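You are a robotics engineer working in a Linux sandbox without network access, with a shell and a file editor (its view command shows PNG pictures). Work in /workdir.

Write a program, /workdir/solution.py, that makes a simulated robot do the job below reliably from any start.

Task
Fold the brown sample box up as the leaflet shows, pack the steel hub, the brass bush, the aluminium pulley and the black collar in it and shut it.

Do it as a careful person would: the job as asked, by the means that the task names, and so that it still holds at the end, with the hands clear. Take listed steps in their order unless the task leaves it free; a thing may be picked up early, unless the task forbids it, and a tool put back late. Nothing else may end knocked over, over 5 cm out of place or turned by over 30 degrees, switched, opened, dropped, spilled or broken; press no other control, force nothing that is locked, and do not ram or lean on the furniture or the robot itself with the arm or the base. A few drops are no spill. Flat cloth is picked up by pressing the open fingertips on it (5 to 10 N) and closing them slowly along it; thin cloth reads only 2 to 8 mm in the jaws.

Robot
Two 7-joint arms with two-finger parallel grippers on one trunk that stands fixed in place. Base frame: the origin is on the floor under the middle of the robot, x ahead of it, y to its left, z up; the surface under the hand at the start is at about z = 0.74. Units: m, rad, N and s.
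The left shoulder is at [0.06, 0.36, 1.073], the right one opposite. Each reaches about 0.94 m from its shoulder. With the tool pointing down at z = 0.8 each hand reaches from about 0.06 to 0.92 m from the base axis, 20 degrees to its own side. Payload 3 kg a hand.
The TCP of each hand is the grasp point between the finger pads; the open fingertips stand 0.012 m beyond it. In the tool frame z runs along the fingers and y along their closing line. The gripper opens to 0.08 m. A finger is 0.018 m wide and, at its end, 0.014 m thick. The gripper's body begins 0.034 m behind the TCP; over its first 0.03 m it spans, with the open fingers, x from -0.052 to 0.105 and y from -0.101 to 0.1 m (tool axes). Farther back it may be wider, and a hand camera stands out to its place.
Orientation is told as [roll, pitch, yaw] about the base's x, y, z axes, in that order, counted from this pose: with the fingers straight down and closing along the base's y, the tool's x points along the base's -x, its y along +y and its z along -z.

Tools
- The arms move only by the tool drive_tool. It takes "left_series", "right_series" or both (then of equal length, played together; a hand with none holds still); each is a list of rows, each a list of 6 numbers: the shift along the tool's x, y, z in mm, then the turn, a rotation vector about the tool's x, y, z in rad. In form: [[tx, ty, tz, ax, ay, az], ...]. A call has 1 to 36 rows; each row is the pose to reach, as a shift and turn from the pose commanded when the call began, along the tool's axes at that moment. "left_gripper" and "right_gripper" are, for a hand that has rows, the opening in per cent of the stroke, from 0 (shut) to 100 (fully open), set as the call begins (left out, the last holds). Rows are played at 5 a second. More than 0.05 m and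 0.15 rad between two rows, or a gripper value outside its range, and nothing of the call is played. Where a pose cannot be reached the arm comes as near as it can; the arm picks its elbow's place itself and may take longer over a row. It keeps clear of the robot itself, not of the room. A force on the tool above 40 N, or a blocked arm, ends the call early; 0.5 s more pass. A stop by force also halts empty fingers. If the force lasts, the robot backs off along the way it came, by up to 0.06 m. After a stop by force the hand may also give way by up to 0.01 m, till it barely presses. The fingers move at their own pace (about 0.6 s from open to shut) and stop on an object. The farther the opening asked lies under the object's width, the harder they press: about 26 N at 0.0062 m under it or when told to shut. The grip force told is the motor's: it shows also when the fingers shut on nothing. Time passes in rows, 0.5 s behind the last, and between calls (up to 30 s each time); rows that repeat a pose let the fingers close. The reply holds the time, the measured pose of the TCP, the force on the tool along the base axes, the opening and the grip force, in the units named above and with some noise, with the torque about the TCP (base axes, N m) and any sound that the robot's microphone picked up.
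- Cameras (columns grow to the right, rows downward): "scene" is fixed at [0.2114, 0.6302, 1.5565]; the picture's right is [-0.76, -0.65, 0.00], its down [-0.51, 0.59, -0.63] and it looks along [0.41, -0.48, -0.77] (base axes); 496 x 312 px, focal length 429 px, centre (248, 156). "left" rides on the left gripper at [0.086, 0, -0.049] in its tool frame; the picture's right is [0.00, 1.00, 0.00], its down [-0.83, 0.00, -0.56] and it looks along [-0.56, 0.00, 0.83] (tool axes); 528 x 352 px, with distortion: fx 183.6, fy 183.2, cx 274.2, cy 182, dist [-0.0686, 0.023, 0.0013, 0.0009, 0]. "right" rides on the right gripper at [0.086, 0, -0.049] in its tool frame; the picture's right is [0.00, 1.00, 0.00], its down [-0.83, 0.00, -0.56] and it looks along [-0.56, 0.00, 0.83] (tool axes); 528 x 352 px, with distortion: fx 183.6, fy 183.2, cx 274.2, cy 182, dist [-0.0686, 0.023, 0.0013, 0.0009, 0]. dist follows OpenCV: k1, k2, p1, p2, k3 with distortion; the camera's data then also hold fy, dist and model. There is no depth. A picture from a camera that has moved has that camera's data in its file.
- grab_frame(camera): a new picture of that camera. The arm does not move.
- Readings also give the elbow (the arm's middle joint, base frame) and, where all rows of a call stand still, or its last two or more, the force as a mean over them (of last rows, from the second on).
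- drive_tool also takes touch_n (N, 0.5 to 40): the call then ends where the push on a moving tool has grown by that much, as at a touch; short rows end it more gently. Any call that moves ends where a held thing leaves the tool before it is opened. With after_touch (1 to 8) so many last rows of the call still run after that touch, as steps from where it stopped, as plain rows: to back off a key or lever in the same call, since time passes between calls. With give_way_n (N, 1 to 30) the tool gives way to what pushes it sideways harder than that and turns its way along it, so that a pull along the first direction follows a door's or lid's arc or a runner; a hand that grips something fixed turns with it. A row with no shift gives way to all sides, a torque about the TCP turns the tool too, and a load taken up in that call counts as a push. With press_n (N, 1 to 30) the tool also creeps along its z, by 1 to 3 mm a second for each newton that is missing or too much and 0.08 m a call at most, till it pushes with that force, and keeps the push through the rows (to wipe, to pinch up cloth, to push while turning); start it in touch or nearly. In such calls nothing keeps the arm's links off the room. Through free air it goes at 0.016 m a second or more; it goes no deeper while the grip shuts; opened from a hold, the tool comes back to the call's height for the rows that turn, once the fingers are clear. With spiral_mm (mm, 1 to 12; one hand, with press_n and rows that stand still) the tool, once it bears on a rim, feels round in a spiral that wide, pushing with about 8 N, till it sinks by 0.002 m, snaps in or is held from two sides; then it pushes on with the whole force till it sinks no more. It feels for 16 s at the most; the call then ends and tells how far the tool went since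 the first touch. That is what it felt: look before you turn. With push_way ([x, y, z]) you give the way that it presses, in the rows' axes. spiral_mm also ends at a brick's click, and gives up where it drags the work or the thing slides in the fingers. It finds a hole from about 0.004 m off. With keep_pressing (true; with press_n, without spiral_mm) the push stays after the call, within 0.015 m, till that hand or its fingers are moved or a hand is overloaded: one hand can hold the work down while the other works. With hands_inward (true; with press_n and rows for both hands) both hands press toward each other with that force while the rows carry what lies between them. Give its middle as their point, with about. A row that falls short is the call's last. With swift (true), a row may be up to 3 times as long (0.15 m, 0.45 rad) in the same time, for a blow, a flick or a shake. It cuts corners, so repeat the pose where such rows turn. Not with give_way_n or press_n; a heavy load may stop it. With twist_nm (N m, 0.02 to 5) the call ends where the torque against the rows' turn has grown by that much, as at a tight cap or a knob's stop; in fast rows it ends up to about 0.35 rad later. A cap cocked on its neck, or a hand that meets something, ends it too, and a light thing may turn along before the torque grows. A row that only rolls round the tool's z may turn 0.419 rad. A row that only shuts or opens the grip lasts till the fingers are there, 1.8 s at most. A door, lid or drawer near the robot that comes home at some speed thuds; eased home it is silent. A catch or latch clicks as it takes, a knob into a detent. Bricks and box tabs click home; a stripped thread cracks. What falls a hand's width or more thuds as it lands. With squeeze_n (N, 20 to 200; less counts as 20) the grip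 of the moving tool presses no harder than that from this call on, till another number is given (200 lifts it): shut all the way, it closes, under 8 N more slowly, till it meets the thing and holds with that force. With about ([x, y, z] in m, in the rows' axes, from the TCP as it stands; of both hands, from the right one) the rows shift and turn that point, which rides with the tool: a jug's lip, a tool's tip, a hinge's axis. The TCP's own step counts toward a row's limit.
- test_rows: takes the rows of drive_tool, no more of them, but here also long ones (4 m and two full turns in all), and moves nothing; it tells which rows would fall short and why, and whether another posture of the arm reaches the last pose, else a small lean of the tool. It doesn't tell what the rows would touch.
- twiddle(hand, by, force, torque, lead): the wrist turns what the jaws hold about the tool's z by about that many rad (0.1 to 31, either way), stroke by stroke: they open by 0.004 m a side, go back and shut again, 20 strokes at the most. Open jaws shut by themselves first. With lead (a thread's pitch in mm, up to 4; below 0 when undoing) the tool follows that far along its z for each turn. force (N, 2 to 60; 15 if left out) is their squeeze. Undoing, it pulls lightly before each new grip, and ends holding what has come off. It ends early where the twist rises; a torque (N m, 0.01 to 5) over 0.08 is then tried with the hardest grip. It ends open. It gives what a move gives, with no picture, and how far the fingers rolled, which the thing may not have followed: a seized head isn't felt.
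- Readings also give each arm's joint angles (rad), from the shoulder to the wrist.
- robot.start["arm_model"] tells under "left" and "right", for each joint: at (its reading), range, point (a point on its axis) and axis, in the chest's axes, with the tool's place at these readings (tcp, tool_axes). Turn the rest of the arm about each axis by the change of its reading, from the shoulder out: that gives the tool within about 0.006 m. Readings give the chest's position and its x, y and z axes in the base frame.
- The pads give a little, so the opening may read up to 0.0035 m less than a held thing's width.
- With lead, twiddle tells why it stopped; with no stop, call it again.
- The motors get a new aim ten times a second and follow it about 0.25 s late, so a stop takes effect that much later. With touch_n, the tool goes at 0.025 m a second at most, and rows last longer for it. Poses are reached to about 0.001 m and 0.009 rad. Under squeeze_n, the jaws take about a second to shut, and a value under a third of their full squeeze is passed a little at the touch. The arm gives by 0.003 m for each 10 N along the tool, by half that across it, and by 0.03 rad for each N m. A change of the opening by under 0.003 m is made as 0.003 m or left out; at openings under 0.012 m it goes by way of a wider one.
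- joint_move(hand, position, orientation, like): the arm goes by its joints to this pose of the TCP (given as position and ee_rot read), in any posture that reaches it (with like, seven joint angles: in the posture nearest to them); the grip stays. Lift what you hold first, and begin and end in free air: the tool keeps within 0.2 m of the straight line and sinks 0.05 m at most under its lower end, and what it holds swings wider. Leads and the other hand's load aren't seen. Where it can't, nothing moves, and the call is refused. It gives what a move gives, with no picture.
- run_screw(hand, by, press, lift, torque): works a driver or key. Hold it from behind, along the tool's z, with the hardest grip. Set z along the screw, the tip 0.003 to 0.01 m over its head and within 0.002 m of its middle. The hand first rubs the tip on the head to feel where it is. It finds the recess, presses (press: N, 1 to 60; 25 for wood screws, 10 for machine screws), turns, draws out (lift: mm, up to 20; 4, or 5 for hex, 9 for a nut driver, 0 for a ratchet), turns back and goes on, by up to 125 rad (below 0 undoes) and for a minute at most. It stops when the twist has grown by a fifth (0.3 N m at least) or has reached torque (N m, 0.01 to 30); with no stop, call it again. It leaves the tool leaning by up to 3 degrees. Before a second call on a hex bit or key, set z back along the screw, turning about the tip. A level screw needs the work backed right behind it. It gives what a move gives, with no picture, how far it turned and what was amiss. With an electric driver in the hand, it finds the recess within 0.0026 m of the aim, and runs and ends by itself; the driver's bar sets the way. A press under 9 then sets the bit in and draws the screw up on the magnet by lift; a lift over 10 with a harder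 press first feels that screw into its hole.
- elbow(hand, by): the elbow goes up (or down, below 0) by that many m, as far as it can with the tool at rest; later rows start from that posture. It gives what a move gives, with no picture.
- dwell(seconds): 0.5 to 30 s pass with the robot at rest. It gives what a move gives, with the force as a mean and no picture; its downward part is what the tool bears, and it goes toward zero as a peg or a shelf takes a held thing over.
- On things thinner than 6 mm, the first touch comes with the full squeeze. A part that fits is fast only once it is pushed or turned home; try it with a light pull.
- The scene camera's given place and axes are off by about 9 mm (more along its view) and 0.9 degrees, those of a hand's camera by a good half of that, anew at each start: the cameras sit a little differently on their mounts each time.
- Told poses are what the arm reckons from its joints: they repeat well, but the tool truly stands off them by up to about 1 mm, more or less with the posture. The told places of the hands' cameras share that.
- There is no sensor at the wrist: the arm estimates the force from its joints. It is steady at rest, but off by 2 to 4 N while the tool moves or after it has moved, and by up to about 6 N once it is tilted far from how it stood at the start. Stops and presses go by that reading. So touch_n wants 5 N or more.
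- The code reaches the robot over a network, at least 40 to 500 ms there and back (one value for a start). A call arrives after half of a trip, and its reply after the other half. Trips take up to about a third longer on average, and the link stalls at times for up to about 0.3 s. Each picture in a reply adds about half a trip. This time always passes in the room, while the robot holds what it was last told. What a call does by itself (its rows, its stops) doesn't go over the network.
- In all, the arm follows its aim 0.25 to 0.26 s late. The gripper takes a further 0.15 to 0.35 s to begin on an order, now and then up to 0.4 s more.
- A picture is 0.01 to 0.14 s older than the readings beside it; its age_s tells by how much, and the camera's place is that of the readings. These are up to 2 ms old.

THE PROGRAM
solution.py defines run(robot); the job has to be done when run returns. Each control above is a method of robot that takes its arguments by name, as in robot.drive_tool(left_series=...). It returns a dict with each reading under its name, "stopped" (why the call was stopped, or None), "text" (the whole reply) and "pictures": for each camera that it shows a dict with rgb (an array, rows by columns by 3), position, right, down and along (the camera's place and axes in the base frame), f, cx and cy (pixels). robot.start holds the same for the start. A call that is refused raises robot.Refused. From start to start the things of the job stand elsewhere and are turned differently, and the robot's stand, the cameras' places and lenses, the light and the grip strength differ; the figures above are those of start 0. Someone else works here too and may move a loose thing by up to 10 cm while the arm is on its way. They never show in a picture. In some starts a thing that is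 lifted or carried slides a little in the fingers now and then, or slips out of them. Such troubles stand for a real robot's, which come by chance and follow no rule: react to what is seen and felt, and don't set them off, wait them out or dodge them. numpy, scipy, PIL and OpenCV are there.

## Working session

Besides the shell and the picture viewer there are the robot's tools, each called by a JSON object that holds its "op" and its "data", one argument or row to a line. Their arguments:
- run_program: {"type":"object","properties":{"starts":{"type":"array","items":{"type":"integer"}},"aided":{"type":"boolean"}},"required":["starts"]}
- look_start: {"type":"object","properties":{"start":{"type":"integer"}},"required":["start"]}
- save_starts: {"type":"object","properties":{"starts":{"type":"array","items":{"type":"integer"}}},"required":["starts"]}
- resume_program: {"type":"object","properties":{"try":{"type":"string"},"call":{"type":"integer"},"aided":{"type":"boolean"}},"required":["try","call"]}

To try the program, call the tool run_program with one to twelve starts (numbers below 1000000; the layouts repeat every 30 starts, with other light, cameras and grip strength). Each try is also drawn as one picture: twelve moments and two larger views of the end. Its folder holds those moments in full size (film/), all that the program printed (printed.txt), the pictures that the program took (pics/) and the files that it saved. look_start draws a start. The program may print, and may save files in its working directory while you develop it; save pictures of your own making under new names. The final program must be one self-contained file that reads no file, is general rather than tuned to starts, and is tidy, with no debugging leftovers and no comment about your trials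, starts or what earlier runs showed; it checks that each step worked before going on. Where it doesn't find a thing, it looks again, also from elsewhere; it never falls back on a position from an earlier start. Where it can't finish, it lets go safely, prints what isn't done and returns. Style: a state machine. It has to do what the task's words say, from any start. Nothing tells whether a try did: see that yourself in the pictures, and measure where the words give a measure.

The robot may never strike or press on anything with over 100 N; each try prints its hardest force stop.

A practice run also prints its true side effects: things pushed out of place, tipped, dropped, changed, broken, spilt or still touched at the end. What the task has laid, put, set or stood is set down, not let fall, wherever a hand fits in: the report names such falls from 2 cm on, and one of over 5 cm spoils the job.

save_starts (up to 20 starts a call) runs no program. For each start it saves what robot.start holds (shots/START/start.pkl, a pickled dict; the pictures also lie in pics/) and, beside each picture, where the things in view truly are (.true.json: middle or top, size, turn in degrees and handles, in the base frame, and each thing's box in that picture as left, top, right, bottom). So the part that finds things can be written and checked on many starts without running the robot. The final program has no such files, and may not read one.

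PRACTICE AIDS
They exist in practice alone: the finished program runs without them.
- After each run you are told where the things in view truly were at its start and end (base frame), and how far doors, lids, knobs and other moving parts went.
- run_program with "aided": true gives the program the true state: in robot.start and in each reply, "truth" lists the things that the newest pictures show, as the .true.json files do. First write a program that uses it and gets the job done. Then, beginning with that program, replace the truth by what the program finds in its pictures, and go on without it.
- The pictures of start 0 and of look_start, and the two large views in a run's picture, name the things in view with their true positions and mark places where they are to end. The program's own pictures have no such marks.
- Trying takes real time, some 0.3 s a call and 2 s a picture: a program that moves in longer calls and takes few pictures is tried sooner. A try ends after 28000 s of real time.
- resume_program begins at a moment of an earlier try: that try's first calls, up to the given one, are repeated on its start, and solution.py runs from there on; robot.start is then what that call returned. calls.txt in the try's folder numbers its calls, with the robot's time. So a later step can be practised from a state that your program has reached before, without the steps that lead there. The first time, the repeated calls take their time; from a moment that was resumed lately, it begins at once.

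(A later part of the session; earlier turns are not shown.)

{"op": "run_program", "data": {
  "starts": [1,4,13,17],
  "aided": true
}}

```text
start 1: the program ran to its end; ended at 608 s after 248 calls; force stops 0; side effects: none; picture: runs/087_start1/film.png
truly, at the start (base frame, m): brown sample box middle [0.664, 0.223, 0.741], turned 13.0 degrees; steel hub middle [0.481, -0.196, 0.75], turned 3.0 degrees; brown sample box inside top [0.664, 0.225, 0.743], turned 13.0 degrees; brass bush middle [0.643, 0.001, 0.75], turned -10.0 degrees; aluminium pulley middle [0.643, -0.072, 0.75], turned -78.0 degrees; black collar middle [0.503, 0.011, 0.748], turned 73.0 degrees; brown sample box left back ear middle [0.534, 0.296, 0.741], turned to 0.0 degrees (shut 90.0, open 0.0); brown sample box left side middle [0.556, 0.198, 0.741], turned to 0.0 degrees (shut 90.0, open 0.0); brown sample box left lid wing middle [0.522, 0.395, 0.741], turned to 0.0 degrees (shut 90.0, open 0.0); brown sample box left front ear middle [0.579, 0.099, 0.741], turned to -0.0 degrees (shut 90.0, open 0.0); brown sample box back wall middle [0.641, 0.321, 0.741], turned to -0.0 degrees (shut 90.0, open 0.0); brown sample box lid middle [0.62, 0.415, 0.741], turned to 0.0 degrees (shut 90.0, open 0.0); brown sample box inner wall middle [0.699, 0.072, 0.741], turned to 0.0 degrees (shut 90.0, open 0.0); brown sample box wall top middle [0.693, 0.098, 0.741], turned to -0.0 degrees (shut 90.0, open 0.0); brown sample box front wall middle [0.687, 0.125, 0.741], turned to -0.0 degrees (shut 90.0, open 0.0); brown sample box lid flap middle [0.6, 0.503, 0.741], turned to 0.0 degrees (shut 90.0, open 0.0)
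truly, at the end (base frame, m): brown sample box middle [0.517, 0.061, 0.742], turned -26.0 degrees; steel hub middle [0.437, -0.251, 0.75], turned 3.0 degrees; brown sample box inside top [0.517, 0.063, 0.743], turned -26.0 degrees; brass bush middle [0.758, -0.075, 0.75], turned -11.0 degrees; aluminium pulley middle [0.701, -0.131, 0.75], turned -78.0 degrees; black collar middle [0.648, -0.183, 0.748], turned 74.0 degrees; brown sample box right front ear middle [0.566, -0.07, 0.767], turned to -35.8 degrees (shut 90.0, open 0.0); brown sample box lid flap middle [0.642, 0.32, 0.741], turned to 0.0 degrees (shut 90.0, open 0.0); brown sample box inner wall middle [0.449, -0.078, 0.742], turned to -0.0 degrees (shut 90.0, open 0.0); brown sample box wall top middle [0.461, -0.054, 0.742], turned to 0.0 degrees (shut 90.0, open 0.0); brown sample box front wall middle [0.473, -0.029, 0.742], turned to 0.1 degrees (shut 90.0, open 0.0); brown sample box lid middle [0.602, 0.238, 0.742], turned to 0.0 degrees (shut 90.0, open 0.0); brown sample box right side middle [0.593, 0.024, 0.766], turned to 94.2 degrees (shut 90.0, open 0.0); brown sample box left lid wing middle [0.513, 0.284, 0.742], turned to 0.0 degrees (shut 90.0, open 0.0); brown sample box right lid wing middle [0.694, 0.197, 0.742], turned to 1.4 degrees (shut 90.0, open 0.0); brown sample box left front ear middle [0.376, 0.015, 0.755], turned to 0.0 degrees (shut 90.0, open 0.0)
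truly, parts that move: brown sample box left back ear turns from 90 (shut) to 0 (open) degrees: 0 at the start, 0 to 0 on the way, 0 at the end; brown sample box left side turns from 90 (shut) to 0 (open) degrees: 0 at the start, 0 to 71 on the way, 35.5 at the end; brown sample box left lid wing turns from 90 (shut) to 0 (open) degrees: 0 at the start, 0 to 0 on the way, 0 at the end; brown sample box left front ear turns from 90 (shut) to 0 (open) degrees: -0 at the start, -0 to -0 on the way, 0 at the end; brown sample box back wall turns from 90 (shut) to 0 (open) degrees: -0 at the start, -0.1 to 0.6 on the way, -0 at the end; brown sample box lid turns from 90 (shut) to 0 (open) degrees: 0 at the start, 0 to 0 on the way, 0 at the end; brown sample box inner wall turns from 90 (shut) to 0 (open) degrees: 0 at the start, 0 to 0 on the way, -0 at the end; brown sample box wall top turns from 90 (shut) to 0 (open) degrees: -0 at the start, -0 to -0 on the way, 0 at the end
[0] == survey 
[24] == lay_blank  [[540.0, 48.0], [484.0, -112.0]]
[128] == fold_sides 
Setback while folding the sides up: the left side stands at 37 degrees
[194] == fold_sides Ls37 Rs94 Rf-36 Rb-35
Setback while folding the sides up: the left side stands at 36 degrees
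Not done: folding the sides up, turning the ears in, folding the front wall up, locking the inner wall, folding the wings, folding the flap, folding the back wall up, packing the parts, shutting the lid
[248] end Ls36 Rs94 Rf-36 Rb-35 clicks0 [  64.3 -315.6   10. ] [276.6 -17.3  10. ] [249.7 -92.6  10. ] [ 224.7 -162.4    8. ]

start 4: the program ran to its end; ended at 527 s after 223 calls; force stops 2, the hardest at 42 N; side effects: none; picture: runs/087_start4/film.png
truly, at the start (base frame, m): brown sample box middle [0.51, 0.124, 0.741], turned -28.0 degrees; steel hub middle [0.645, -0.054, 0.75], turned 148.0 degrees; brown sample box inside top [0.511, 0.126, 0.743], turned -28.0 degrees; brass bush middle [0.529, -0.131, 0.75], turned -128.0 degrees; aluminium pulley middle [0.455, -0.132, 0.75], turned -108.0 degrees; black collar middle [0.297, -0.079, 0.748], turned 157.0 degrees; brown sample box lid middle [0.602, 0.298, 0.741], turned to 0.0 degrees (shut 90.0, open 0.0); brown sample box back wall middle [0.557, 0.213, 0.741], turned to -0.0 degrees (shut 90.0, open 0.0); brown sample box right lid wing middle [0.692, 0.254, 0.741], turned to 0.0 degrees (shut 90.0, open 0.0); brown sample box right back ear middle [0.655, 0.161, 0.741], turned to 0.0 degrees (shut 90.0, open 0.0); brown sample box left lid wing middle [0.514, 0.347, 0.741], turned to 0.0 degrees (shut 90.0, open 0.0); brown sample box lid flap middle [0.644, 0.378, 0.741], turned to 0.0 degrees (shut 90.0, open 0.0); brown sample box left back ear middle [0.459, 0.264, 0.741], turned to 0.0 degrees (shut 90.0, open 0.0); brown sample box right side middle [0.608, 0.072, 0.741], turned to 0.0 degrees (shut 90.0, open 0.0); brown sample box left side middle [0.412, 0.176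, 0.741], turned to 0.0 degrees (shut 90.0, open 0.0); leaflet middle [0.852, 0.084, 0.873], turned -88.0 degrees
truly, at the end (base frame, m): brown sample box middle [0.482, 0.036, 0.742], turned -36.0 degrees; steel hub middle [0.679, -0.078, 0.75], turned 138.0 degrees; brown sample box inside top [0.483, 0.037, 0.743], turned -36.0 degrees; brass bush middle [0.595, -0.162, 0.75], turned -129.0 degrees; aluminium pulley middle [0.536, -0.214, 0.75], turned -88.0 degrees; black collar middle [0.323, -0.223, 0.748], turned 158.0 degrees; brown sample box left back ear middle [0.458, 0.178, 0.757], turned to -0.4 degrees (shut 90.0, open 0.0); brown sample box left side middle [0.398, 0.098, 0.758], turned to 41.5 degrees (shut 90.0, open 0.0); brown sample box right side middle [0.567, -0.027, 0.757], turned to 41.1 degrees (shut 90.0, open 0.0); brown sample box right front ear middle [0.506, -0.109, 0.757], turned to -0.7 degrees (shut 90.0, open 0.0); brown sample box right back ear middle [0.626, 0.054, 0.757], turned to -0.1 degrees (shut 90.0, open 0.0); brown sample box left front ear middle [0.337, 0.015, 0.757], turned to -0.9 degrees (shut 90.0, open 0.0); brown sample box left lid wing middle [0.52, 0.255, 0.742], turned to 1.1 degrees (shut 90.0, open 0.0); brown sample box back wall middle [0.542, 0.117, 0.742], turned to 0.0 degrees (shut 90.0, open 0.0); brown sample box front wall middle [0.423, -0.046, 0.742], turned to -0.2 degrees (shut 90.0, open 0.0); brown sample box wall top middle [0.406, -0.068, 0.742], turned to 0.3 degrees (shut 90.0, open 0.0)
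truly, parts that move: brown sample box lid turns from 90 (shut) to 0 (open) degrees: 0 at the start, -0.2 to 0 on the way, 0 at the end; brown sample box back wall turns from 90 (shut) to 0 (open) degrees: -0 at the start, -2 to 0.2 on the way, 0 at the end; brown sample box right lid wing turns from 90 (shut) to 0 (open) degrees: 0 at the start, 0 to 0.3 on the way, 0.3 at the end; brown sample box right back ear turns from 90 (shut) to 0 (open) degrees: 0 at the start, -0.1 to 0 on the way, -0.1 at the end; brown sample box left lid wing turns from 90 (shut) to 0 (open) degrees: 0 at the start, 0 to 1.2 on the way, 1.1 at the end; brown sample box lid flap turns from 90 (shut) to 0 (open) degrees: 0 at the start, 0 to 0.4 on the way, 0.4 at the end; brown sample box left back ear turns from 90 (shut) to 0 (open) degrees: 0 at the start, -0.4 to 0 on the way, -0.4 at the end; brown sample box right side turns from 90 (shut) to 0 (open) degrees: 0 at the start, 0 to 70.9 on the way, 41.1 at the end
[0] == survey 
[24] == lay_blank  [[492.0, 48.0], [412.0, -112.0]]
[127] == fold_sides 
Setback while folding the sides up: stopped in row 22 (left hand): the force on the tool passed its limit at 40 N (the readings are from after the stop); the commanded pose is now the measured one
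[188] == fold_sides Ls41 Rs39
Setback while folding the sides up: stopped in row 24 (left hand): the force on the tool passed its limit at 42 N (the readings are from after the stop); the commanded pose is now the measured one
Not done: folding the sides up, turning the ears in, folding the front wall up, locking the inner wall, folding the wings, folding the flap, folding the back wall up, packing the parts, shutting the lid
[223] end Ls42 Rs41 clicks0 [225.6  25.5  10. ] [208. -92.  10.] [ 191.5 -168.9   10. ] [  25.5 -302.7    8. ]

start 13: the program ran to its end; ended at 417 s after 203 calls; force stops 1, the hardest at 45 N; side effects: none; picture: runs/087_start13/film.png
truly, at the start (base frame, m): brown sample box middle [0.508, 0.151, 0.741], turned 0.0 degrees; steel hub middle [0.575, -0.122, 0.75], turned 137.0 degrees; brown sample box inside top [0.508, 0.153, 0.743], turned 0.0 degrees; brass bush middle [0.431, -0.043, 0.75], turned -177.0 degrees; aluminium pulley middle [0.55, -0.251, 0.75], turned -21.0 degrees; black collar middle [0.46, -0.185, 0.748], turned 71.0 degrees; brown sample box back wall middle [0.508, 0.252, 0.741], turned to -0.0 degrees (shut 90.0, open 0.0); brown sample box right back ear middle [0.618, 0.252, 0.741], turned to 0.0 degrees (shut 90.0, open 0.0); brown sample box right side middle [0.619, 0.152, 0.741], turned to 0.0 degrees (shut 90.0, open 0.0); brown sample box lid middle [0.508, 0.348, 0.741], turned to 0.0 degrees (shut 90.0, open 0.0); brown sample box right lid wing middle [0.608, 0.351, 0.741], turned to 0.0 degrees (shut 90.0, open 0.0); brown sample box left back ear middle [0.398, 0.251, 0.741], turned to 0.0 degrees (shut 90.0, open 0.0); brown sample box left side middle [0.398, 0.151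, 0.741], turned to 0.0 degrees (shut 90.0, open 0.0); brown sample box left lid wing middle [0.407, 0.35, 0.741], turned to 0.0 degrees (shut 90.0, open 0.0); brown sample box front wall middle [0.509, 0.051, 0.741], turned to -0.0 degrees (shut 90.0, open 0.0); brown sample box right front ear middle [0.619, 0.049, 0.741], turned to -0.0 degrees (shut 90.0, open 0.0)
truly, at the end (base frame, m): brown sample box middle [0.499, 0.033, 0.742], turned -37.0 degrees; steel hub middle [0.602, -0.16, 0.75], turned 135.0 degrees; brown sample box inside top [0.5, 0.034, 0.743], turned -37.0 degrees; brass bush middle [0.485, -0.282, 0.75], turned 153.0 degrees; aluminium pulley middle [0.55, -0.251, 0.75], turned -21.0 degrees; black collar middle [0.401, -0.258, 0.748], turned 72.0 degrees; brown sample box left side middle [0.415, 0.096, 0.758], turned to 41.4 degrees (shut 90.0, open 0.0); brown sample box left back ear middle [0.476, 0.176, 0.757], turned to -0.4 degrees (shut 90.0, open 0.0); brown sample box right side middle [0.582, -0.03, 0.757], turned to 40.8 degrees (shut 90.0, open 0.0); brown sample box right front ear middle [0.521, -0.112, 0.757], turned to -0.5 degrees (shut 90.0, open 0.0); brown sample box right back ear middle [0.643, 0.05, 0.757], turned to -0.1 degrees (shut 90.0, open 0.0); brown sample box left front ear middle [0.353, 0.014, 0.757], turned to -0.5 degrees (shut 90.0, open 0.0); brown sample box left lid wing middle [0.539, 0.253, 0.742], turned to 0.2 degrees (shut 90.0, open 0.0); brown sample box back wall middle [0.559, 0.114, 0.742], turned to -0.1 degrees (shut 90.0, open 0.0); brown sample box front wall middle [0.438, -0.047, 0.742], turned to 0.6 degrees (shut 90.0, open 0.0); brown sample box wall top middle [0.421, -0.069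, 0.742], turned to 0.4 degrees (shut 90.0, open 0.0)
truly, parts that move: brown sample box back wall turns from 90 (shut) to 0 (open) degrees: -0 at the start, -1.8 to -0 on the way, -0.1 at the end; brown sample box right back ear turns from 90 (shut) to 0 (open) degrees: 0 at the start, -0.1 to 0 on the way, -0.1 at the end; brown sample box right side turns from 90 (shut) to 0 (open) degrees: 0 at the start, 0 to 70.3 on the way, 40.8 at the end; brown sample box lid turns from 90 (shut) to 0 (open) degrees: 0 at the start, 0 to 0 on the way, 0 at the end; brown sample box right lid wing turns from 90 (shut) to 0 (open) degrees: 0 at the start, 0 to 0 on the way, 0 at the end; brown sample box left back ear turns from 90 (shut) to 0 (open) degrees: 0 at the start, -0.4 to 0 on the way, -0.4 at the end; brown sample box left side turns from 90 (shut) to 0 (open) degrees: 0 at the start, 0 to 77.7 on the way, 41.4 at the end; brown sample box left lid wing turns from 90 (shut) to 0 (open) degrees: 0 at the start, 0 to 0.2 on the way, 0.2 at the end
[0] == survey 
[24] == lay_blank  [[500.0, 48.0], [436.0, -112.0]]
Setback while laying the blank ready: stopped in row 3 (right hand): the held thing left the tool; the commanded pose is now the measured one
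[58] == lay_blank  [[500.0, 48.0], [436.0, -112.0]]
[118] == fold_sides 
Setback while folding the sides up: the left hand could not get to its place
[137] == fold_sides 
Setback while folding the sides up: stopped in row 23 (left hand): the force on the tool passed its limit at 45 N (the readings are from after the stop); the commanded pose is now the measured one
Not done: folding the sides up, turning the ears in, folding the front wall up, locking the inner wall, folding the wings, folding the flap, folding the back wall up, packing the parts, shutting the lid
[203] end Ls41 Rs41 clicks0 [198.4 -92.1  10. ] [ 178.4 -260.    10. ] [ 211.7 -196.1   10. ] [  96.9 -291.4    8. ]

start 17: the program ran to its end; ended at 579 s after 265 calls; force stops 1, the hardest at 40 N; side effects: none; picture: runs/087_start17/film.png
truly, at the start (base frame, m): brown sample box middle [0.581, 0.267, 0.741], turned 25.0 degrees; steel hub middle [0.712, -0.096, 0.75], turned -30.0 degrees; brown sample box inside top [0.581, 0.269, 0.743], turned 25.0 degrees; brass bush middle [0.541, -0.01, 0.75], turned 53.0 degrees; aluminium pulley middle [0.485, -0.176, 0.75], turned -30.0 degrees; black collar middle [0.651, -0.003, 0.748], turned -157.0 degrees; brown sample box right side middle [0.682, 0.314, 0.741], turned to 0.0 degrees (shut 90.0, open 0.0); brown sample box front wall middle [0.624, 0.176, 0.741], turned to -0.0 degrees (shut 90.0, open 0.0); brown sample box right front ear middle [0.725, 0.221, 0.741], turned to -0.0 degrees (shut 90.0, open 0.0); brown sample box wall top middle [0.635, 0.151, 0.741], turned to -0.0 degrees (shut 90.0, open 0.0); brown sample box back wall middle [0.539, 0.358, 0.741], turned to -0.0 degrees (shut 90.0, open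 0.0); brown sample box inner wall middle [0.647, 0.126, 0.741], turned to 0.0 degrees (shut 90.0, open 0.0); brown sample box right back ear middle [0.639, 0.404, 0.741], turned to 0.0 degrees (shut 90.0, open 0.0); brown sample box left side middle [0.481, 0.22, 0.741], turned to 0.0 degrees (shut 90.0, open 0.0); brown sample box left front ear middle [0.524, 0.128, 0.741], turned to -0.0 degrees (shut 90.0, open 0.0); brown sample box left back ear middle [0.439, 0.311, 0.741], turned to 0.0 degrees (shut 90.0, open 0.0)
truly, at the end (base frame, m): brown sample box middle [0.617, 0.039, 0.742], turned -24.0 degrees; steel hub middle [0.744, -0.127, 0.75], turned -23.0 degrees; brown sample box inside top [0.618, 0.04, 0.743], turned -24.0 degrees; brass bush middle [0.688, -0.179, 0.75], turned 53.0 degrees; aluminium pulley middle [0.465, -0.243, 0.75], turned -30.0 degrees; black collar middle [0.633, -0.23, 0.748], turned -157.0 degrees; brown sample box left front ear middle [0.491, -0.017, 0.765], turned to -5.7 degrees (shut 90.0, open 0.0); brown sample box inner wall middle [0.554, -0.103, 0.742], turned to -0.0 degrees (shut 90.0, open 0.0); brown sample box wall top middle [0.565, -0.078, 0.742], turned to -0.0 degrees (shut 90.0, open 0.0); brown sample box lid flap middle [0.735, 0.301, 0.742], turned to 0.0 degrees (shut 90.0, open 0.0); brown sample box front wall middle [0.576, -0.053, 0.742], turned to 0.1 degrees (shut 90.0, open 0.0); brown sample box right front ear middle [0.673, -0.098, 0.755], turned to -0.0 degrees (shut 90.0, open 0.0); brown sample box left lid wing middle [0.607, 0.262, 0.742], turned to 1.4 degrees (shut 90.0, open 0.0); brown sample box lid middle [0.698, 0.218, 0.741], turned to 0.0 degrees (shut 90.0, open 0.0); brown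 sample box left side middle [0.535, 0.075, 0.765], turned to 82.0 degrees (shut 90.0, open 0.0); leaflet middle [0.955, 0.272, 0.873], turned -75.0 degrees
truly, parts that move: brown sample box right side turns from 90 (shut) to 0 (open) degrees: 0 at the start, 0 to 66.7 on the way, 35.1 at the end; brown sample box front wall turns from 90 (shut) to 0 (open) degrees: -0 at the start, -0 to 1.5 on the way, 0.1 at the end; brown sample box right front ear turns from 90 (shut) to 0 (open) degrees: -0 at the start, -0 to -0 on the way, -0 at the end; brown sample box wall top turns from 90 (shut) to 0 (open) degrees: -0 at the start, -0 to -0 on the way, -0 at the end; brown sample box back wall turns from 90 (shut) to 0 (open) degrees: -0 at the start, -0.2 to 1.4 on the way, -0 at the end; brown sample box inner wall turns from 90 (shut) to 0 (open) degrees: 0 at the start, 0 to 0 on the way, -0 at the end; brown sample box right back ear turns from 90 (shut) to 0 (open) degrees: 0 at the start, 0 to 0 on the way, 0 at the end; brown sample box left side turns from 90 (shut) to 0 (open) degrees: 0 at the start, 0 to 143 on the way, 82 at the end
[0] == survey 
[24] == lay_blank  [[588.0, 48.0], [524.0, -112.0]]
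Setback while laying the blank ready: stopped in row 4 (right hand): the held thing left the tool; the commanded pose is now the measured one
[57] == lay_blank  [[588.0, 48.0], [524.0, -112.0]]
[163] == fold_sides 
Setback while folding the sides up: stopped in row 31 (left hand): the force on the tool passed its limit at 40 N (the readings are from after the stop); the commanded pose is now the measured one
[227] == fold_sides Ls82 Rs39 Lf-6 Lb-6
Setback while folding the sides up: the right side stands at 35 degrees
Not done: folding the sides up, turning the ears in, folding the front wall up, locking the inner wall, folding the wings, folding the flap, folding the back wall up, packing the parts, shutting the lid
[265] end Ls82 Rs35 Lf-6 Lb-6 clicks0 [183.4 -99.3  10. ] [ 153.6 -169.7   10. ] [ -23.7 -319.4   10. ] [ 124.3 -238.7    8. ]
```

```bash
cd /workdir && wc -l src/*.py && cat src/g_folds.py
```

```text
   82 src/a_geometry.py
  112 src/b_box.py
  187 src/c_vision.py
  123 src/d_bench.py
  187 src/e_arms.py
  127 src/f_plan.py
  307 src/g_folds.py
  353 src/h_job.py
 1478 total
# ---------------------------------------------------------------- folding

class Folder:
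    """The hand motions that fold the card. `base` is always the box frame.

    A crease springs back by about two fifths, so it is bent far beyond its place and held there.
    """

    SETTING_TIME = 10

    def __init__(self, arms):
        self.arms = arms
        self.level = dict.fromkeys(HANDS, 0.6)   # the height at which each hand last felt the table

    def hold_down(self, hand, base, place, azimuth, lean=0.0, newtons=22, width=56):
        """Keeps the card from sliding, with two fingertips that hover over it."""
        def pose_at(height):
            return self.holder(base, place, azimuth, lean, height)

        self.arms.fly({hand: pose_at(30)}, jaws={hand: width})
        self.arms.press(hand, pose_at, CARD + self.level[hand], newtons)

    @staticmethod
    def holder(base, place, azimuth, lean, height):
        return tool(base, attitude(azimuth, *lean * unit(azimuth)), (*place, height), CAMERA_EDGE if lean else TIP)

    @staticmethod
    def fingers(edge, span, first, second, lean):
        """Puts the backs of the two fingertips at (outward, height) from a crease, leaning outward."""
        (x1, z1), (x2, z2) = first, second
        rotation = spin(Z, np.degrees((x2 - x1) / span)) @ spin(X, np.degrees((z1 - z2) / span)) @ attitude(0, lean)
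        return tool(edge, rotation, ((x1 + x2) / 2, 0, (z1 + z2) / 2 + 0.31 * max(lean, 0)), BACK_EDGE)

    def feel_edge(self, hand, edge, length, width, newtons, lead):
        """Slides the first finger along the table against the card's edge; gives how far in it aims."""
        arms, span = self.arms, width + 20

        def slide(x):
            arms.move({hand: self.fingers(edge, span, (x, level - 0.7), (x + lead, level + 0.8), -2)}, CREEP)

        def hover(height):
            return self.fingers(edge, span, (length + 5, height), (length + 5 + lead, height), -2)

        arms.fly({hand: hover(30)}, jaws={hand: width})
        arms.move({hand: hover(self.level[hand] + 3.5)}, WARY)
        arms.move({hand: hover(self.level[hand] - 2.5)}, CREEP)
        level = self.level[hand] = carry(arms.pose(hand), BACK_EDGE)[2]
        slide(length + 5)
        x = length - 1
        for _ in range(7):
            slide(x)
            lacking = newtons - edge[:3, 0] @ arms.force(hand)
            if lacking < 1:
                return x
            x -= min(2, lacking / 1.5)
        raise Setback('the edge of the card was not felt')

    def lift_edge(self, hand, edge, length, width=32):
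        """Raises a flat panel: the fingers take turns to rub its edge upward, then swing it up."""
        lead = 5
        x = self.feel_edge(hand, edge, length, width, 12, lead)
        low, high = self.level[hand] + 1.5, self.level[hand] + 5

        def at(first, second, lean):
            return self.fingers(edge, width + 20, first, second, lean)

        def first_lifts(x, lean):
            return [at((x, high), (x + lead, low), lean), at((x, high), (x, low), lean),
                    at((x + lead, high), (x, low), lean)]

        def swung(angle):
            dx, dz = length * (unit(angle) - (cos(12), 10 / length))
            return at((x + lead + dx, high + dz), (x + dx, low + dz), 5)

        second_lifts = [at((x + lead, low), (x, high), 5), at((x, low), (x, high), 5),
                        at((x, low), (x + lead, high), 5)]
        self.arms.move({hand: first_lifts(x, -2) + second_lifts + first_lifts(x - 0.7, 5)}, CREEP, 0.85)
        self.arms.move({hand: [swung(angle) for angle in np.linspace(np.degrees(10 / length), 50, 12)]}, 1.5)
        self.arms.move({hand: [at((length + 12, z), (length + 12, z), 0) for z in (15, 45)]}, BRISK)

    def lift_panel(self, worker, edge, length, base, held_at, azimuth, lean):
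        """One hand holds the card down while the other raises a panel."""
        holder = OTHER[worker]
        for height in (100, 45):
            self.arms.fly({holder: self.holder(base, held_at, azimuth, lean, height),
                           worker: tool(edge, attitude(0), (length + 25, 0, height))})
        self.hold_down(holder, base, held_at, azimuth, lean)
        self.lift_edge(worker, edge, length)
        self.arms.rise(100, step=BRISK)

    def crease(self, edges, length, start, top, width):
        """Bends raised panels from `start` to `top` degrees; `edges` holds a crease's frame for each hand."""
        def poses(*places):
            return {hand: [tool(edge, attitude(0, lean), (x, 0, z), BACK_EDGE) for x, z, lean in places]
                    for hand, edge in edges.items()}

        def on_edge(angle, squeeze):
            return length * cos(angle) + 1.5 * sin(angle) - squeeze, max(4, length * sin(angle) - 10), 0

        def on_face(angle):
            radius, over = 8 + 0.515 * length, max(angle - 90, 0)
            return (radius * cos(angle) + 1.5 * sin(angle) - 2,
                    1.5 + radius * sin(angle) - 1.5 * cos(angle) - over / 30, min(12 + over / 2, 20))

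        start = min(start, 55)
        outside = on_edge(start - 5, -8)
        self.arms.fly({hand: path[0] for hand, path in poses((outside[0], 80, 0)).items()},
                      jaws=dict.fromkeys(edges, width))
        self.arms.move(poses(outside, on_edge(start, -3)), WARY)
        self.arms.move(poses(*(on_edge(angle, 4) for angle in np.linspace(start, 60, 6))), 1.0)
        self.arms.move(poses(*map(on_face, np.linspace(80, top, 7))), SLOW)
        self.arms.wait(self.SETTING_TIME)
        self.arms.move(poses(*map(on_face, np.linspace(top, 80, 6)), (length - 10, 32, 0), (length - 5, 90, 0)), WARY)

    def square_sides(self, edges):
        """Nudges the sides upright, so that they stop the front wall."""
        def poses(*places):
            return {hand: [tool(edge, attitude(0, 15), (x, 0, z), BACK_EDGE) for x, z in places]
                    for hand, edge in edges.items()}

        self.arms.fly({hand: path[0] for hand, path in poses((28, 80)).items()}, jaws=dict.fromkeys(edges, 70))
        self.arms.move(poses((28, 36), (14, 36)), WARY)
        self.arms.move(poses((-0.5, 36)), 1.5, rest=2)
        self.arms.move(poses((10, 36), (28, 36), (28, 90)), WARY)

    def turn_ears(self, base, end, ears, top):
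        """Swings the ears at the front (end -1) or back (end 1) inward; `ears` holds (sign, angle of its side)."""
        worker = 'right' if end < 0 else 'left'
        held_at = (0, 160 if end < 0 else -115)

        def pushing(sign, side, angle, height=11.0, gap=0.0):
            along, outward = unit(angle + 90) * (sign, end), unit(angle) * (sign, end)
            lean = np.interp(angle, (40, 90), (14, 2))
            crease = np.array([sign * (HALF_X + 9.5 * cos(side) / sin(side)), end * EAR_Y])
            return tool(base, attitude(bearing(outward), *lean * outward),
                        (*(crease + 40 * along + (1.5 + gap) * outward), height + 0.16 * lean), BACK_EDGE)

        self.arms.fly({OTHER[worker]: self.holder(base, held_at, -90 * end, 0, 100),
                       worker: pushing(*ears[0], 0, 90, 12)}, jaws={worker: 0})
        self.hold_down(OTHER[worker], base, held_at, -90 * end, newtons=16, width=STROKE)
        for ear in ears:
            self.arms.fly({worker: pushing(*ear, 0, 70, 12)})
            self.arms.move({worker: pushing(*ear, 0, gap=12)}, WARY)
            self.arms.move({worker: [pushing(*ear, angle) for angle in np.linspace(0, top, 34)]}, 4.0)
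            self.arms.wait(self.SETTING_TIME)
            self.arms.move({worker: [pushing(*ear, angle) for angle in np.linspace(top, 70, 10)]
                            + [pushing(*ear, 70, 70)]}, BRISK)
        self.arms.rise(100, step=BRISK)

    @staticmethod
    def on_inner_wall(front, top, inner, along):
        """A point on the outer face of the inner wall, as (distance before the box's middle, height)."""
        slope = front + top + inner
        return ((HALF_Y, CARD / 2) + WALL * unit(front) + WALL_TOP * unit(front + top)
                + along * unit(slope) + CARD / 2 * unit(slope - 90))

    def raise_front(self, base):
        """Lifts the front wall by the edge of the inner wall and creases it upright."""
        arms, edge, length = self.arms, base @ flat(0, 0, -90), 179.5

        def on_edge(angle):
            x, z = self.on_inner_wall(angle, 0.46 * angle, 0.46 * angle, INNER) + (squeeze, 0)
            z, lead = self.level['right'] - 0.7 + max(0, z - 4), 4 * max(0, 1 - angle / 25)
            return self.fingers(edge, 100, (x + lead, z + lead), (x, z), -2)

        def at(*places):
            return [tool(edge, attitude(0), (x, 0, z), BACK_EDGE) for x, z in places]

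        arms.fly({'left': self.holder(base, (0, 160), 90, 0, 100), 'right': tool(edge, attitude(0), (195, 0, 100))})
        self.hold_down('left', base, (0, 160), 90, newtons=18, width=STROKE)
        x = self.feel_edge('right', edge, length, STROKE, 8, 4)
        squeeze, low = x - length, self.level['right'] - 0.7
        arms.move({'right': [self.fingers(edge, 100, (x + first, low + 4), (x + second, low), -2)
                             for first, second in ((0, 4), (0, 0), (4, 0))]}, CREEP)
        arms.move({'right': [on_edge(angle) for angle in np.linspace(1.5, 32, 16)]}, 3.0)
        arms.move({'right': at((118, 73))}, 3.0)
        arms.move({'right': at((102, 50), (88, 40), (80, 38))}, 3.0)
        arms.wait(self.SETTING_TIME)
        arms.move({'right': at((95, 38), (135, 40), (145, 100))}, 10.0)
        arms.rise(100, step=BRISK)

    @staticmethod
    def over_front(base, inner_finger, height, width):
        """The right hand across the front wall, its inner finger that far before the box's middle."""
        return tool(base, attitude(0, -4), (0, -inner_finger - width / 2, height))

    def roll_front(self, base, box):
        """Rolls the inner wall over the ears with one finger and clamps it against the front wall."""
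        arms = self.arms

        def pushing(front, top, inner, back=0.0, up=0.0):
            slope = front + top + inner
            x, z = self.on_inner_wall(front, top, inner, 36)
            return self.over_front(base, x + 7 + 7 * sin(slope) * abs(sin(slope)) + back,
                                   z + 7 * abs(sin(slope) * cos(slope)) + up, 48)

        rest = box['front'] - 5, box['top'], box['inner']
        arms.fly({'left': self.holder(base, (0, 160), 90, 0, 100), 'right': pushing(*rest, back=20, up=55)},
                 jaws={'right': 48})
        self.hold_down('left', base, (0, 160), 90, newtons=18, width=STROKE)
        arms.move({'right': pushing(*rest, back=15)}, WARY)
        arms.move({'right': [pushing(*angles) for angles in (rest, (62, 40, 3), (75, 48, 8), (88, 55, 12))]}, 4.0)
        arms.move({'right': [pushing(89, 65, 13), pushing(89, 75, 15)]}, SLOW)
        arms.move({'right': [self.over_front(base, 40, 45, 48), self.over_front(base, 40, 38, 48)]}, SLOW)
        arms.move({'right': self.over_front(base, 42, 38, 36)}, SLOW, jaws={'right': 36}, rest=2)
        arms.move({'right': self.over_front(base, 42, 22, 36)}, SLOW)
        for width in (28, 20, 14, 10):
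            arms.move({'right': self.over_front(base, 78.3 - width, 20, width)}, SLOW, jaws={'right': width}, rest=2)

    def press_front(self, base):
        """With the jaws round the double wall, the palm presses its tabs into their slots."""
        self.arms.press('right', lambda height: self.over_front(base, 68.3, height, 10), self.level['right'] + 7, 24)
        self.arms.move({'right': self.over_front(base, 53.3, 14, 40)}, SLOW, jaws={'right': 40}, rest=2)
        self.arms.rise(100, step=BRISK)

    @staticmethod
    def on_lid(back, lid, along, off=CARD / 2):
        """A point outside the lid, as (y, height)."""
        return (HALF_Y, CARD / 2) + WALL * unit(back) + along * unit(back + lid) + off * unit(back + lid - 90)

    def raise_back(self, base):
        """Tips the tray to get a finger under the lid, and creases the back wall upright."""
        arms = self.arms

        def under(y, height):
            return tool(base, attitude(-90, 0, 40), (0, y, height), CAMERA_EDGE)

        def lifting(*angles):
            return [under(*self.on_lid(back, lid, 126)) for back, lid in angles]

        pinch = tool(base, attitude(0), (0, -73.3, 12))
        tipped = base @ pivot(np.array([0, -78.0, 0]), X, 10) @ np.linalg.inv(base) @ frame(origin=(0, 0, 1)) @ pinch
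        arms.fly({'right': frame(origin=(0, 0, 65)) @ pinch, 'left': under(320, 90)}, jaws={'right': 40, 'left': 0})
        arms.move({'right': pinch, 'left': under(312, 30)}, WARY)
        arms.grip('right', 0, squeeze_n=40)
        if not 6 < arms.width('right') < 13:
            raise Setback('the front wall was not gripped')
        arms.move({'right': tipped}, turn=1.2)
        arms.move({'left': [under(290, 17), under(254, 17)]}, WARY)
        arms.move({'right': pinch, 'left': under(254, 19)}, turn=1.2)
        arms.move({'left': lifting((3, 5), (10, 9), (20, 12), (35, 13), (50, 13), (65, 13), (80, 12), (90, 12))}, 8.0)
        arms.wait(self.SETTING_TIME)
        arms.move({'left': lifting((75, 5), (60, 0), (45, 0), (28, 0)) + [under(320, 110)]}, 15.0)
        arms.grip('right', 10)
        self.press_front(base)

    def shut_lid(self, base, box):
        """Swings the lid over with the left hand and tucks its flap in with the right."""
        arms, width = self.arms, 60

        def fork(back, lid, along, gap=0.0):
            """The forward finger of the left hand on the lid."""
            rotation, normal = attitude(180, 0, 40), np.array([0, *unit(back + lid - 90)])
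            place = (0, *self.on_lid(back, lid, along)) + normal * (gap + 7 * abs(normal @ rotation[:, 1]))
            return tool(base, rotation, place, (0, -width / 2 - 7, 12))

        def astride(lid):
            """One finger of the left hand behind the back wall and the other on the lid."""
            behind = np.array([HALF_Y + 1.7, 38])
            front = min((self.on_lid(90, lid, along) for along in np.arange(30, 70, 0.1)),
                        key=lambda point: abs(np.linalg.norm(point - behind) - width))
            return tool(base, attitude(180, 0, 180 - bearing(front - behind) % 360), (0, *(front + behind) / 2))

        def finger(y, height, point=BACK_EDGE):
            return tool(base, attitude(-90, 0, -18), (0, y, height), point)

        def on_flap(lid, flap, off=CARD / 2):
            slope = 90 + lid + flap
            return finger(*(self.on_lid(90, lid, LID, 0) + 25 * unit(slope) + off * unit(slope - 90)))

        rest = box['back'] - 5
        arms.fly({'right': finger(-74, 80, CAMERA_EDGE), 'left': fork(rest, 0, 200, 60)},
                 jaws={'right': 56, 'left': width})
        arms.press('right', lambda height: finger(-74, height, CAMERA_EDGE), 52, 18)
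        arms.fly({'left': fork(rest, 0, 126, 15)})
        swing = [(back, min(12, 3 + (back - rest) / 2), 126) for back in np.linspace(rest + 2, 80, 4)]
        arms.move({'left': [fork(*place) for place in swing + [(90, 14, 124), (90, 32, 115)]]}, WARY)
        arms.move({'right': [finger(-74, 57, CAMERA_EDGE), finger(-150, 70, CAMERA_EDGE)]}, WARY)
        arms.move({'right': finger(-130, 110)}, jaws={'right': 0})
        arms.move({'left': [fork(90, 42, 100), fork(90, 52, 80), fork(90, 59, 66)]}, 3.0)
        gives = dict.fromkeys(HANDS, np.zeros(3))
        arms.strain({'left': astride(60)}, gives)
        arms.move({'right': on_flap(60, box['flap'], 16)}, 10.0)
        arms.move({'right': on_flap(60, box['flap'])}, SLOW)
        for lid, flap in ((61, 80), (63, 95), (67, 102), (72, 103), (77, 103)):
            arms.strain({'left': astride(lid), 'right': on_flap(lid, flap)}, gives)
        arms.move({'right': finger(-95, 62)}, SLOW)
        arms.move({'right': finger(-150, 90)}, BRISK)
        for lid in (83, 88):
            arms.strain({'left': astride(lid)}, gives)
        arms.wait(self.SETTING_TIME)
        arms.move({'left': tool(base, attitude(180, 0, 12), (0, 60, 75))}, SLOW)
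        arms.rise(120)

    def level_lid(self, base):
        """Presses the front of the shut lid down until it is flush with the walls."""
        def above(height):
            return tool(base, attitude(-90), (0, -40, height))

        self.arms.fly({'right': above(110)}, jaws={'right': STROKE})
        self.arms.move({'right': above(70)}, WARY)
        self.arms.move({'right': above(self.level['right'] + WALL + CARD - 1)}, 1.0)
        self.arms.wait(self.SETTING_TIME)
        self.arms.move({'right': above(65)}, 1.0)
        self.arms.rise(120)
```

```bash
cd /workdir && cat src/e_arms.py
```

```text
# ---------------------------------------------------------------- the arms

SHOULDER = {'left': np.array([60.0, 360.0]), 'right': np.array([60.0, -360.0])}
REACH = (290.0, 775.0)                           # of a wrist from its shoulder, seen from above
BLIND = {'left': -71.0, 'right': 88.0}           # the bearing that a hand's camera cannot be turned through
DOWN = np.diag([-1.0, 1.0, -1.0])
TIP, CAMERA_EDGE, BACK_EDGE = (0, 0, 12), (9, 0, 12), (-9, 0, 12)      # points of the fingertips
HAND_OUTLINE = np.array([(105, 0), (32, 100), (-32, 100), (-52, 0), (-32, -100), (32, -100),
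                         (0, 50), (0, -50), (55, 0)])
FAST, BRISK, WARY, SLOW, CREEP = 40.0, 12.0, 5.0, 2.0, 0.5              # mm a row
STROKE = 80.0


def attitude(azimuth, lean_x=0.0, lean_y=0.0):
    """Fingers down, the camera toward the azimuth, and the wrist leaning toward +x and +y."""
    lean = np.hypot(lean_x, lean_y) + 1e-12
    return spin((-lean_y / lean, lean_x / lean, 0), lean) @ spin(Z, azimuth - 180) @ DOWN


def heading(pose):
    """The azimuth and the leans that `attitude` takes."""
    up = -pose[:3, 2]
    lean = np.degrees(np.arccos(np.clip(up[2], -1, 1))) * up[:2] / (np.linalg.norm(up[:2]) + 1e-12)
    return np.array([bearing(attitude(0) @ attitude(0, *lean).T @ pose[:3, 0]), *lean])


def tool(base, rotation, place, point=TIP):
    """The pose of the TCP that puts a point of the fingers at a place in a frame."""
    return base @ frame(rotation, np.array(place, float) - rotation @ point)


def reach_margin(hand, points):
    distance = np.linalg.norm(points - SHOULDER[hand], axis=-1)
    return np.minimum(distance - REACH[0], REACH[1] - distance)


def turn_margin(hand, azimuth):
    return np.abs((np.asarray(azimuth) - BLIND[hand] + 180) % 360 - 180)


class Arms:
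    """Moves the hands through poses given in the table frame."""

    def __init__(self, robot):
        self.robot = robot
        self.reading = robot.start
        self.aim = {hand: self.pose(hand) for hand in HANDS}
        self.postures = {}
        self.clicks = 0

    def pose(self, hand):
        return frame(Rotation.from_euler('xyz', self.reading[f'{hand}_ee_rot']).as_matrix() @ DOWN,
                     1000 * np.array(self.reading[f'{hand}_position']) - TABLE_TOP)

    def force(self, hand):
        return np.array(self.reading[f'{hand}_contact_force'])

    def width(self, hand):
        return 1000 * self.reading[f'{hand}_width']

    def note(self, reading):
        self.reading = reading
        self.clicks += sum(line.count('click') for line in reading['text'].splitlines() if 'heard' in line)

    def wait(self, seconds):
        self.note(self.robot.dwell(seconds=seconds))

    def rows(self, paths, step, turn):
        """Cuts the hands' paths into equally many steps."""
        count = max(len(path) for path in paths.values())
        paths = {hand: [self.aim[hand], *path] + path[-1:] * (count - len(path)) for hand, path in paths.items()}
        poses = {hand: [] for hand in paths}
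        for leg in range(count):
            sizes = np.array([apart(*path[leg:leg + 2]) for path in paths.values()]) / (step, turn)
            steps = max(1, int(np.ceil(sizes.max() - 1e-6)))
            for hand, path in paths.items():
                poses[hand] += [between(*path[leg:leg + 2], (k + 1) / steps) for k in range(steps)]
        return poses

    def play(self, paths, step=FAST, turn=7.0, jaws=None, rest=0, **options):
        """Drives along paths; gives the reason if the robot stopped early."""
        poses = self.rows({hand: path if isinstance(path, list) else [path] for hand, path in paths.items()},
                          step, turn)
        poses = {hand: path + path[-1:] * rest for hand, path in poses.items()}
        options.update({f'{hand}_gripper': 100 * width / STROKE for hand, width in (jaws or {}).items()})
        for first in range(0, len(next(iter(poses.values()))), 36):
            series = {}
            for hand, path in poses.items():
                shifts = np.linalg.inv(self.aim[hand]) @ np.array(path[first:first + 36])
                series[f'{hand}_series'] = np.hstack(
                    [shifts[:, :3, 3], Rotation.from_matrix(shifts[:, :3, :3]).as_rotvec()]).tolist()
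            try:
                self.note(self.robot.drive_tool(**series, **options))
            except self.robot.Refused as refusal:
                raise Setback(f'a move was refused: {refusal}') from None
            for hand, path in poses.items():
                self.aim[hand] = path[first:first + 36][-1]
            stopped = self.reading['stopped'] or next(
                (f'the {hand} hand fell short' for hand in poses if self.strayed(hand)), None)
            if stopped:
                self.aim.update({hand: self.pose(hand) for hand in poses})
                return stopped
        return None

    def strayed(self, hand):
        """Whether a hand stands farther from its aim than its load explains."""
        distance, angle = apart(self.aim[hand], self.pose(hand))
        load = np.linalg.norm(self.force(hand))
        return distance > 6 + 0.7 * load or angle > 4 + 0.3 * load

    def move(self, paths, *speeds, **options):
        stopped = self.play(paths, *speeds, **options)
        if stopped:
            raise Setback(stopped)

    def fly(self, goals, jaws=None):
        """Goes through free air, turning each hand the way round that its wrist allows."""
        for _ in range(4):
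            paths = {}
            for hand, goal in goals.items():
                start, end = heading(self.aim[hand]), heading(goal)
                for angles in (start, end):
                    angles[0] = (angles[0] - BLIND[hand]) % 360 + BLIND[hand]
                legs = 1 + int(abs(end[0] - start[0]) / 40)
                paths[hand] = [frame(attitude(*(start + share * (end - start))),
                                     between(self.aim[hand], goal, share)[:3, 3])
                               for share in np.arange(1, legs + 1) / legs]
            self.play(paths, jaws=jaws, rest=1)
            if self.reading['stopped']:
                raise Setback(self.reading['stopped'])
            goals = {hand: goal for hand, goal in goals.items()
                     if (np.array(apart(goal, self.pose(hand))) > (2.5, 1.2)).any()}
            if not goals:
                return
            self.aim.update({hand: self.pose(hand) for hand in goals})
        raise Setback(f'the {" and ".join(goals)} hand could not get to its place')

    def untwist(self, hand):
        """Gives an arm back the posture in which it first came to this pose, if its joints have wandered."""
        angles = self.reading[f'{hand}_joint angles']
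        usual = self.postures.setdefault(hand, angles)
        if np.abs(np.subtract(angles, usual)).max() > 0.3:
            try:
                self.note(self.robot.joint_move(hand=hand, position=self.reading[f'{hand}_position'],
                                                orientation=self.reading[f'{hand}_ee_rot'], like=usual))
            except self.robot.Refused as refusal:
                print(f'The {hand} arm keeps its posture: {refusal}')
            self.aim[hand] = self.pose(hand)

    def is_twisted(self):
        """Whether an elbow has swung out so far that the arms may get in each other's way."""
        return any(abs(self.reading[f'{hand}_joint angles'][2]) > 0.9 for hand in HANDS)

    def grip(self, hand, width, **options):
        self.move({hand: self.aim[hand]}, jaws={hand: width}, rest=5, **options)

    def rise(self, height, hands=HANDS, step=FAST):
        """Takes hands straight up, if they are lower than this."""
        paths = {hand: frame(origin=(0, 0, height - self.aim[hand][2, 3])) @ self.aim[hand]
                 for hand in hands if self.aim[hand][2, 3] < height - 1}
        if paths:
            self.move(paths, step)

    def press(self, hand, pose_at, surface, newtons):
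        """Comes down on a surface of about that height and loads it; gives the height aimed at."""
        self.move({hand: pose_at(surface + 4.5)}, WARY)
        height = surface - 1.5
        self.move({hand: pose_at(height)}, CREEP)
        for _ in range(4):
            lacking = newtons - self.force(hand)[2]
            if lacking < 2:
                return height
            height -= min(lacking / 3.2, 5)
            self.move({hand: pose_at(height)}, SLOW if lacking < newtons - 4 else CREEP)
        if self.force(hand)[2] < newtons / 2:
            raise Setback('the hand found nothing to press on')
        return height

    def strain(self, goals, gives):
        """Reaches goals against a load by adding to them what the arms give; updates `gives`."""
        for _ in range(2):
            self.move({hand: frame(origin=gives[hand]) @ goal for hand, goal in goals.items()}, 1.0)
            for hand in goals:
                give = self.aim[hand][:3, 3] - self.pose(hand)[:3, 3]
                gives[hand] = give * min(1, 8 / (np.linalg.norm(give) + 1e-9))
```

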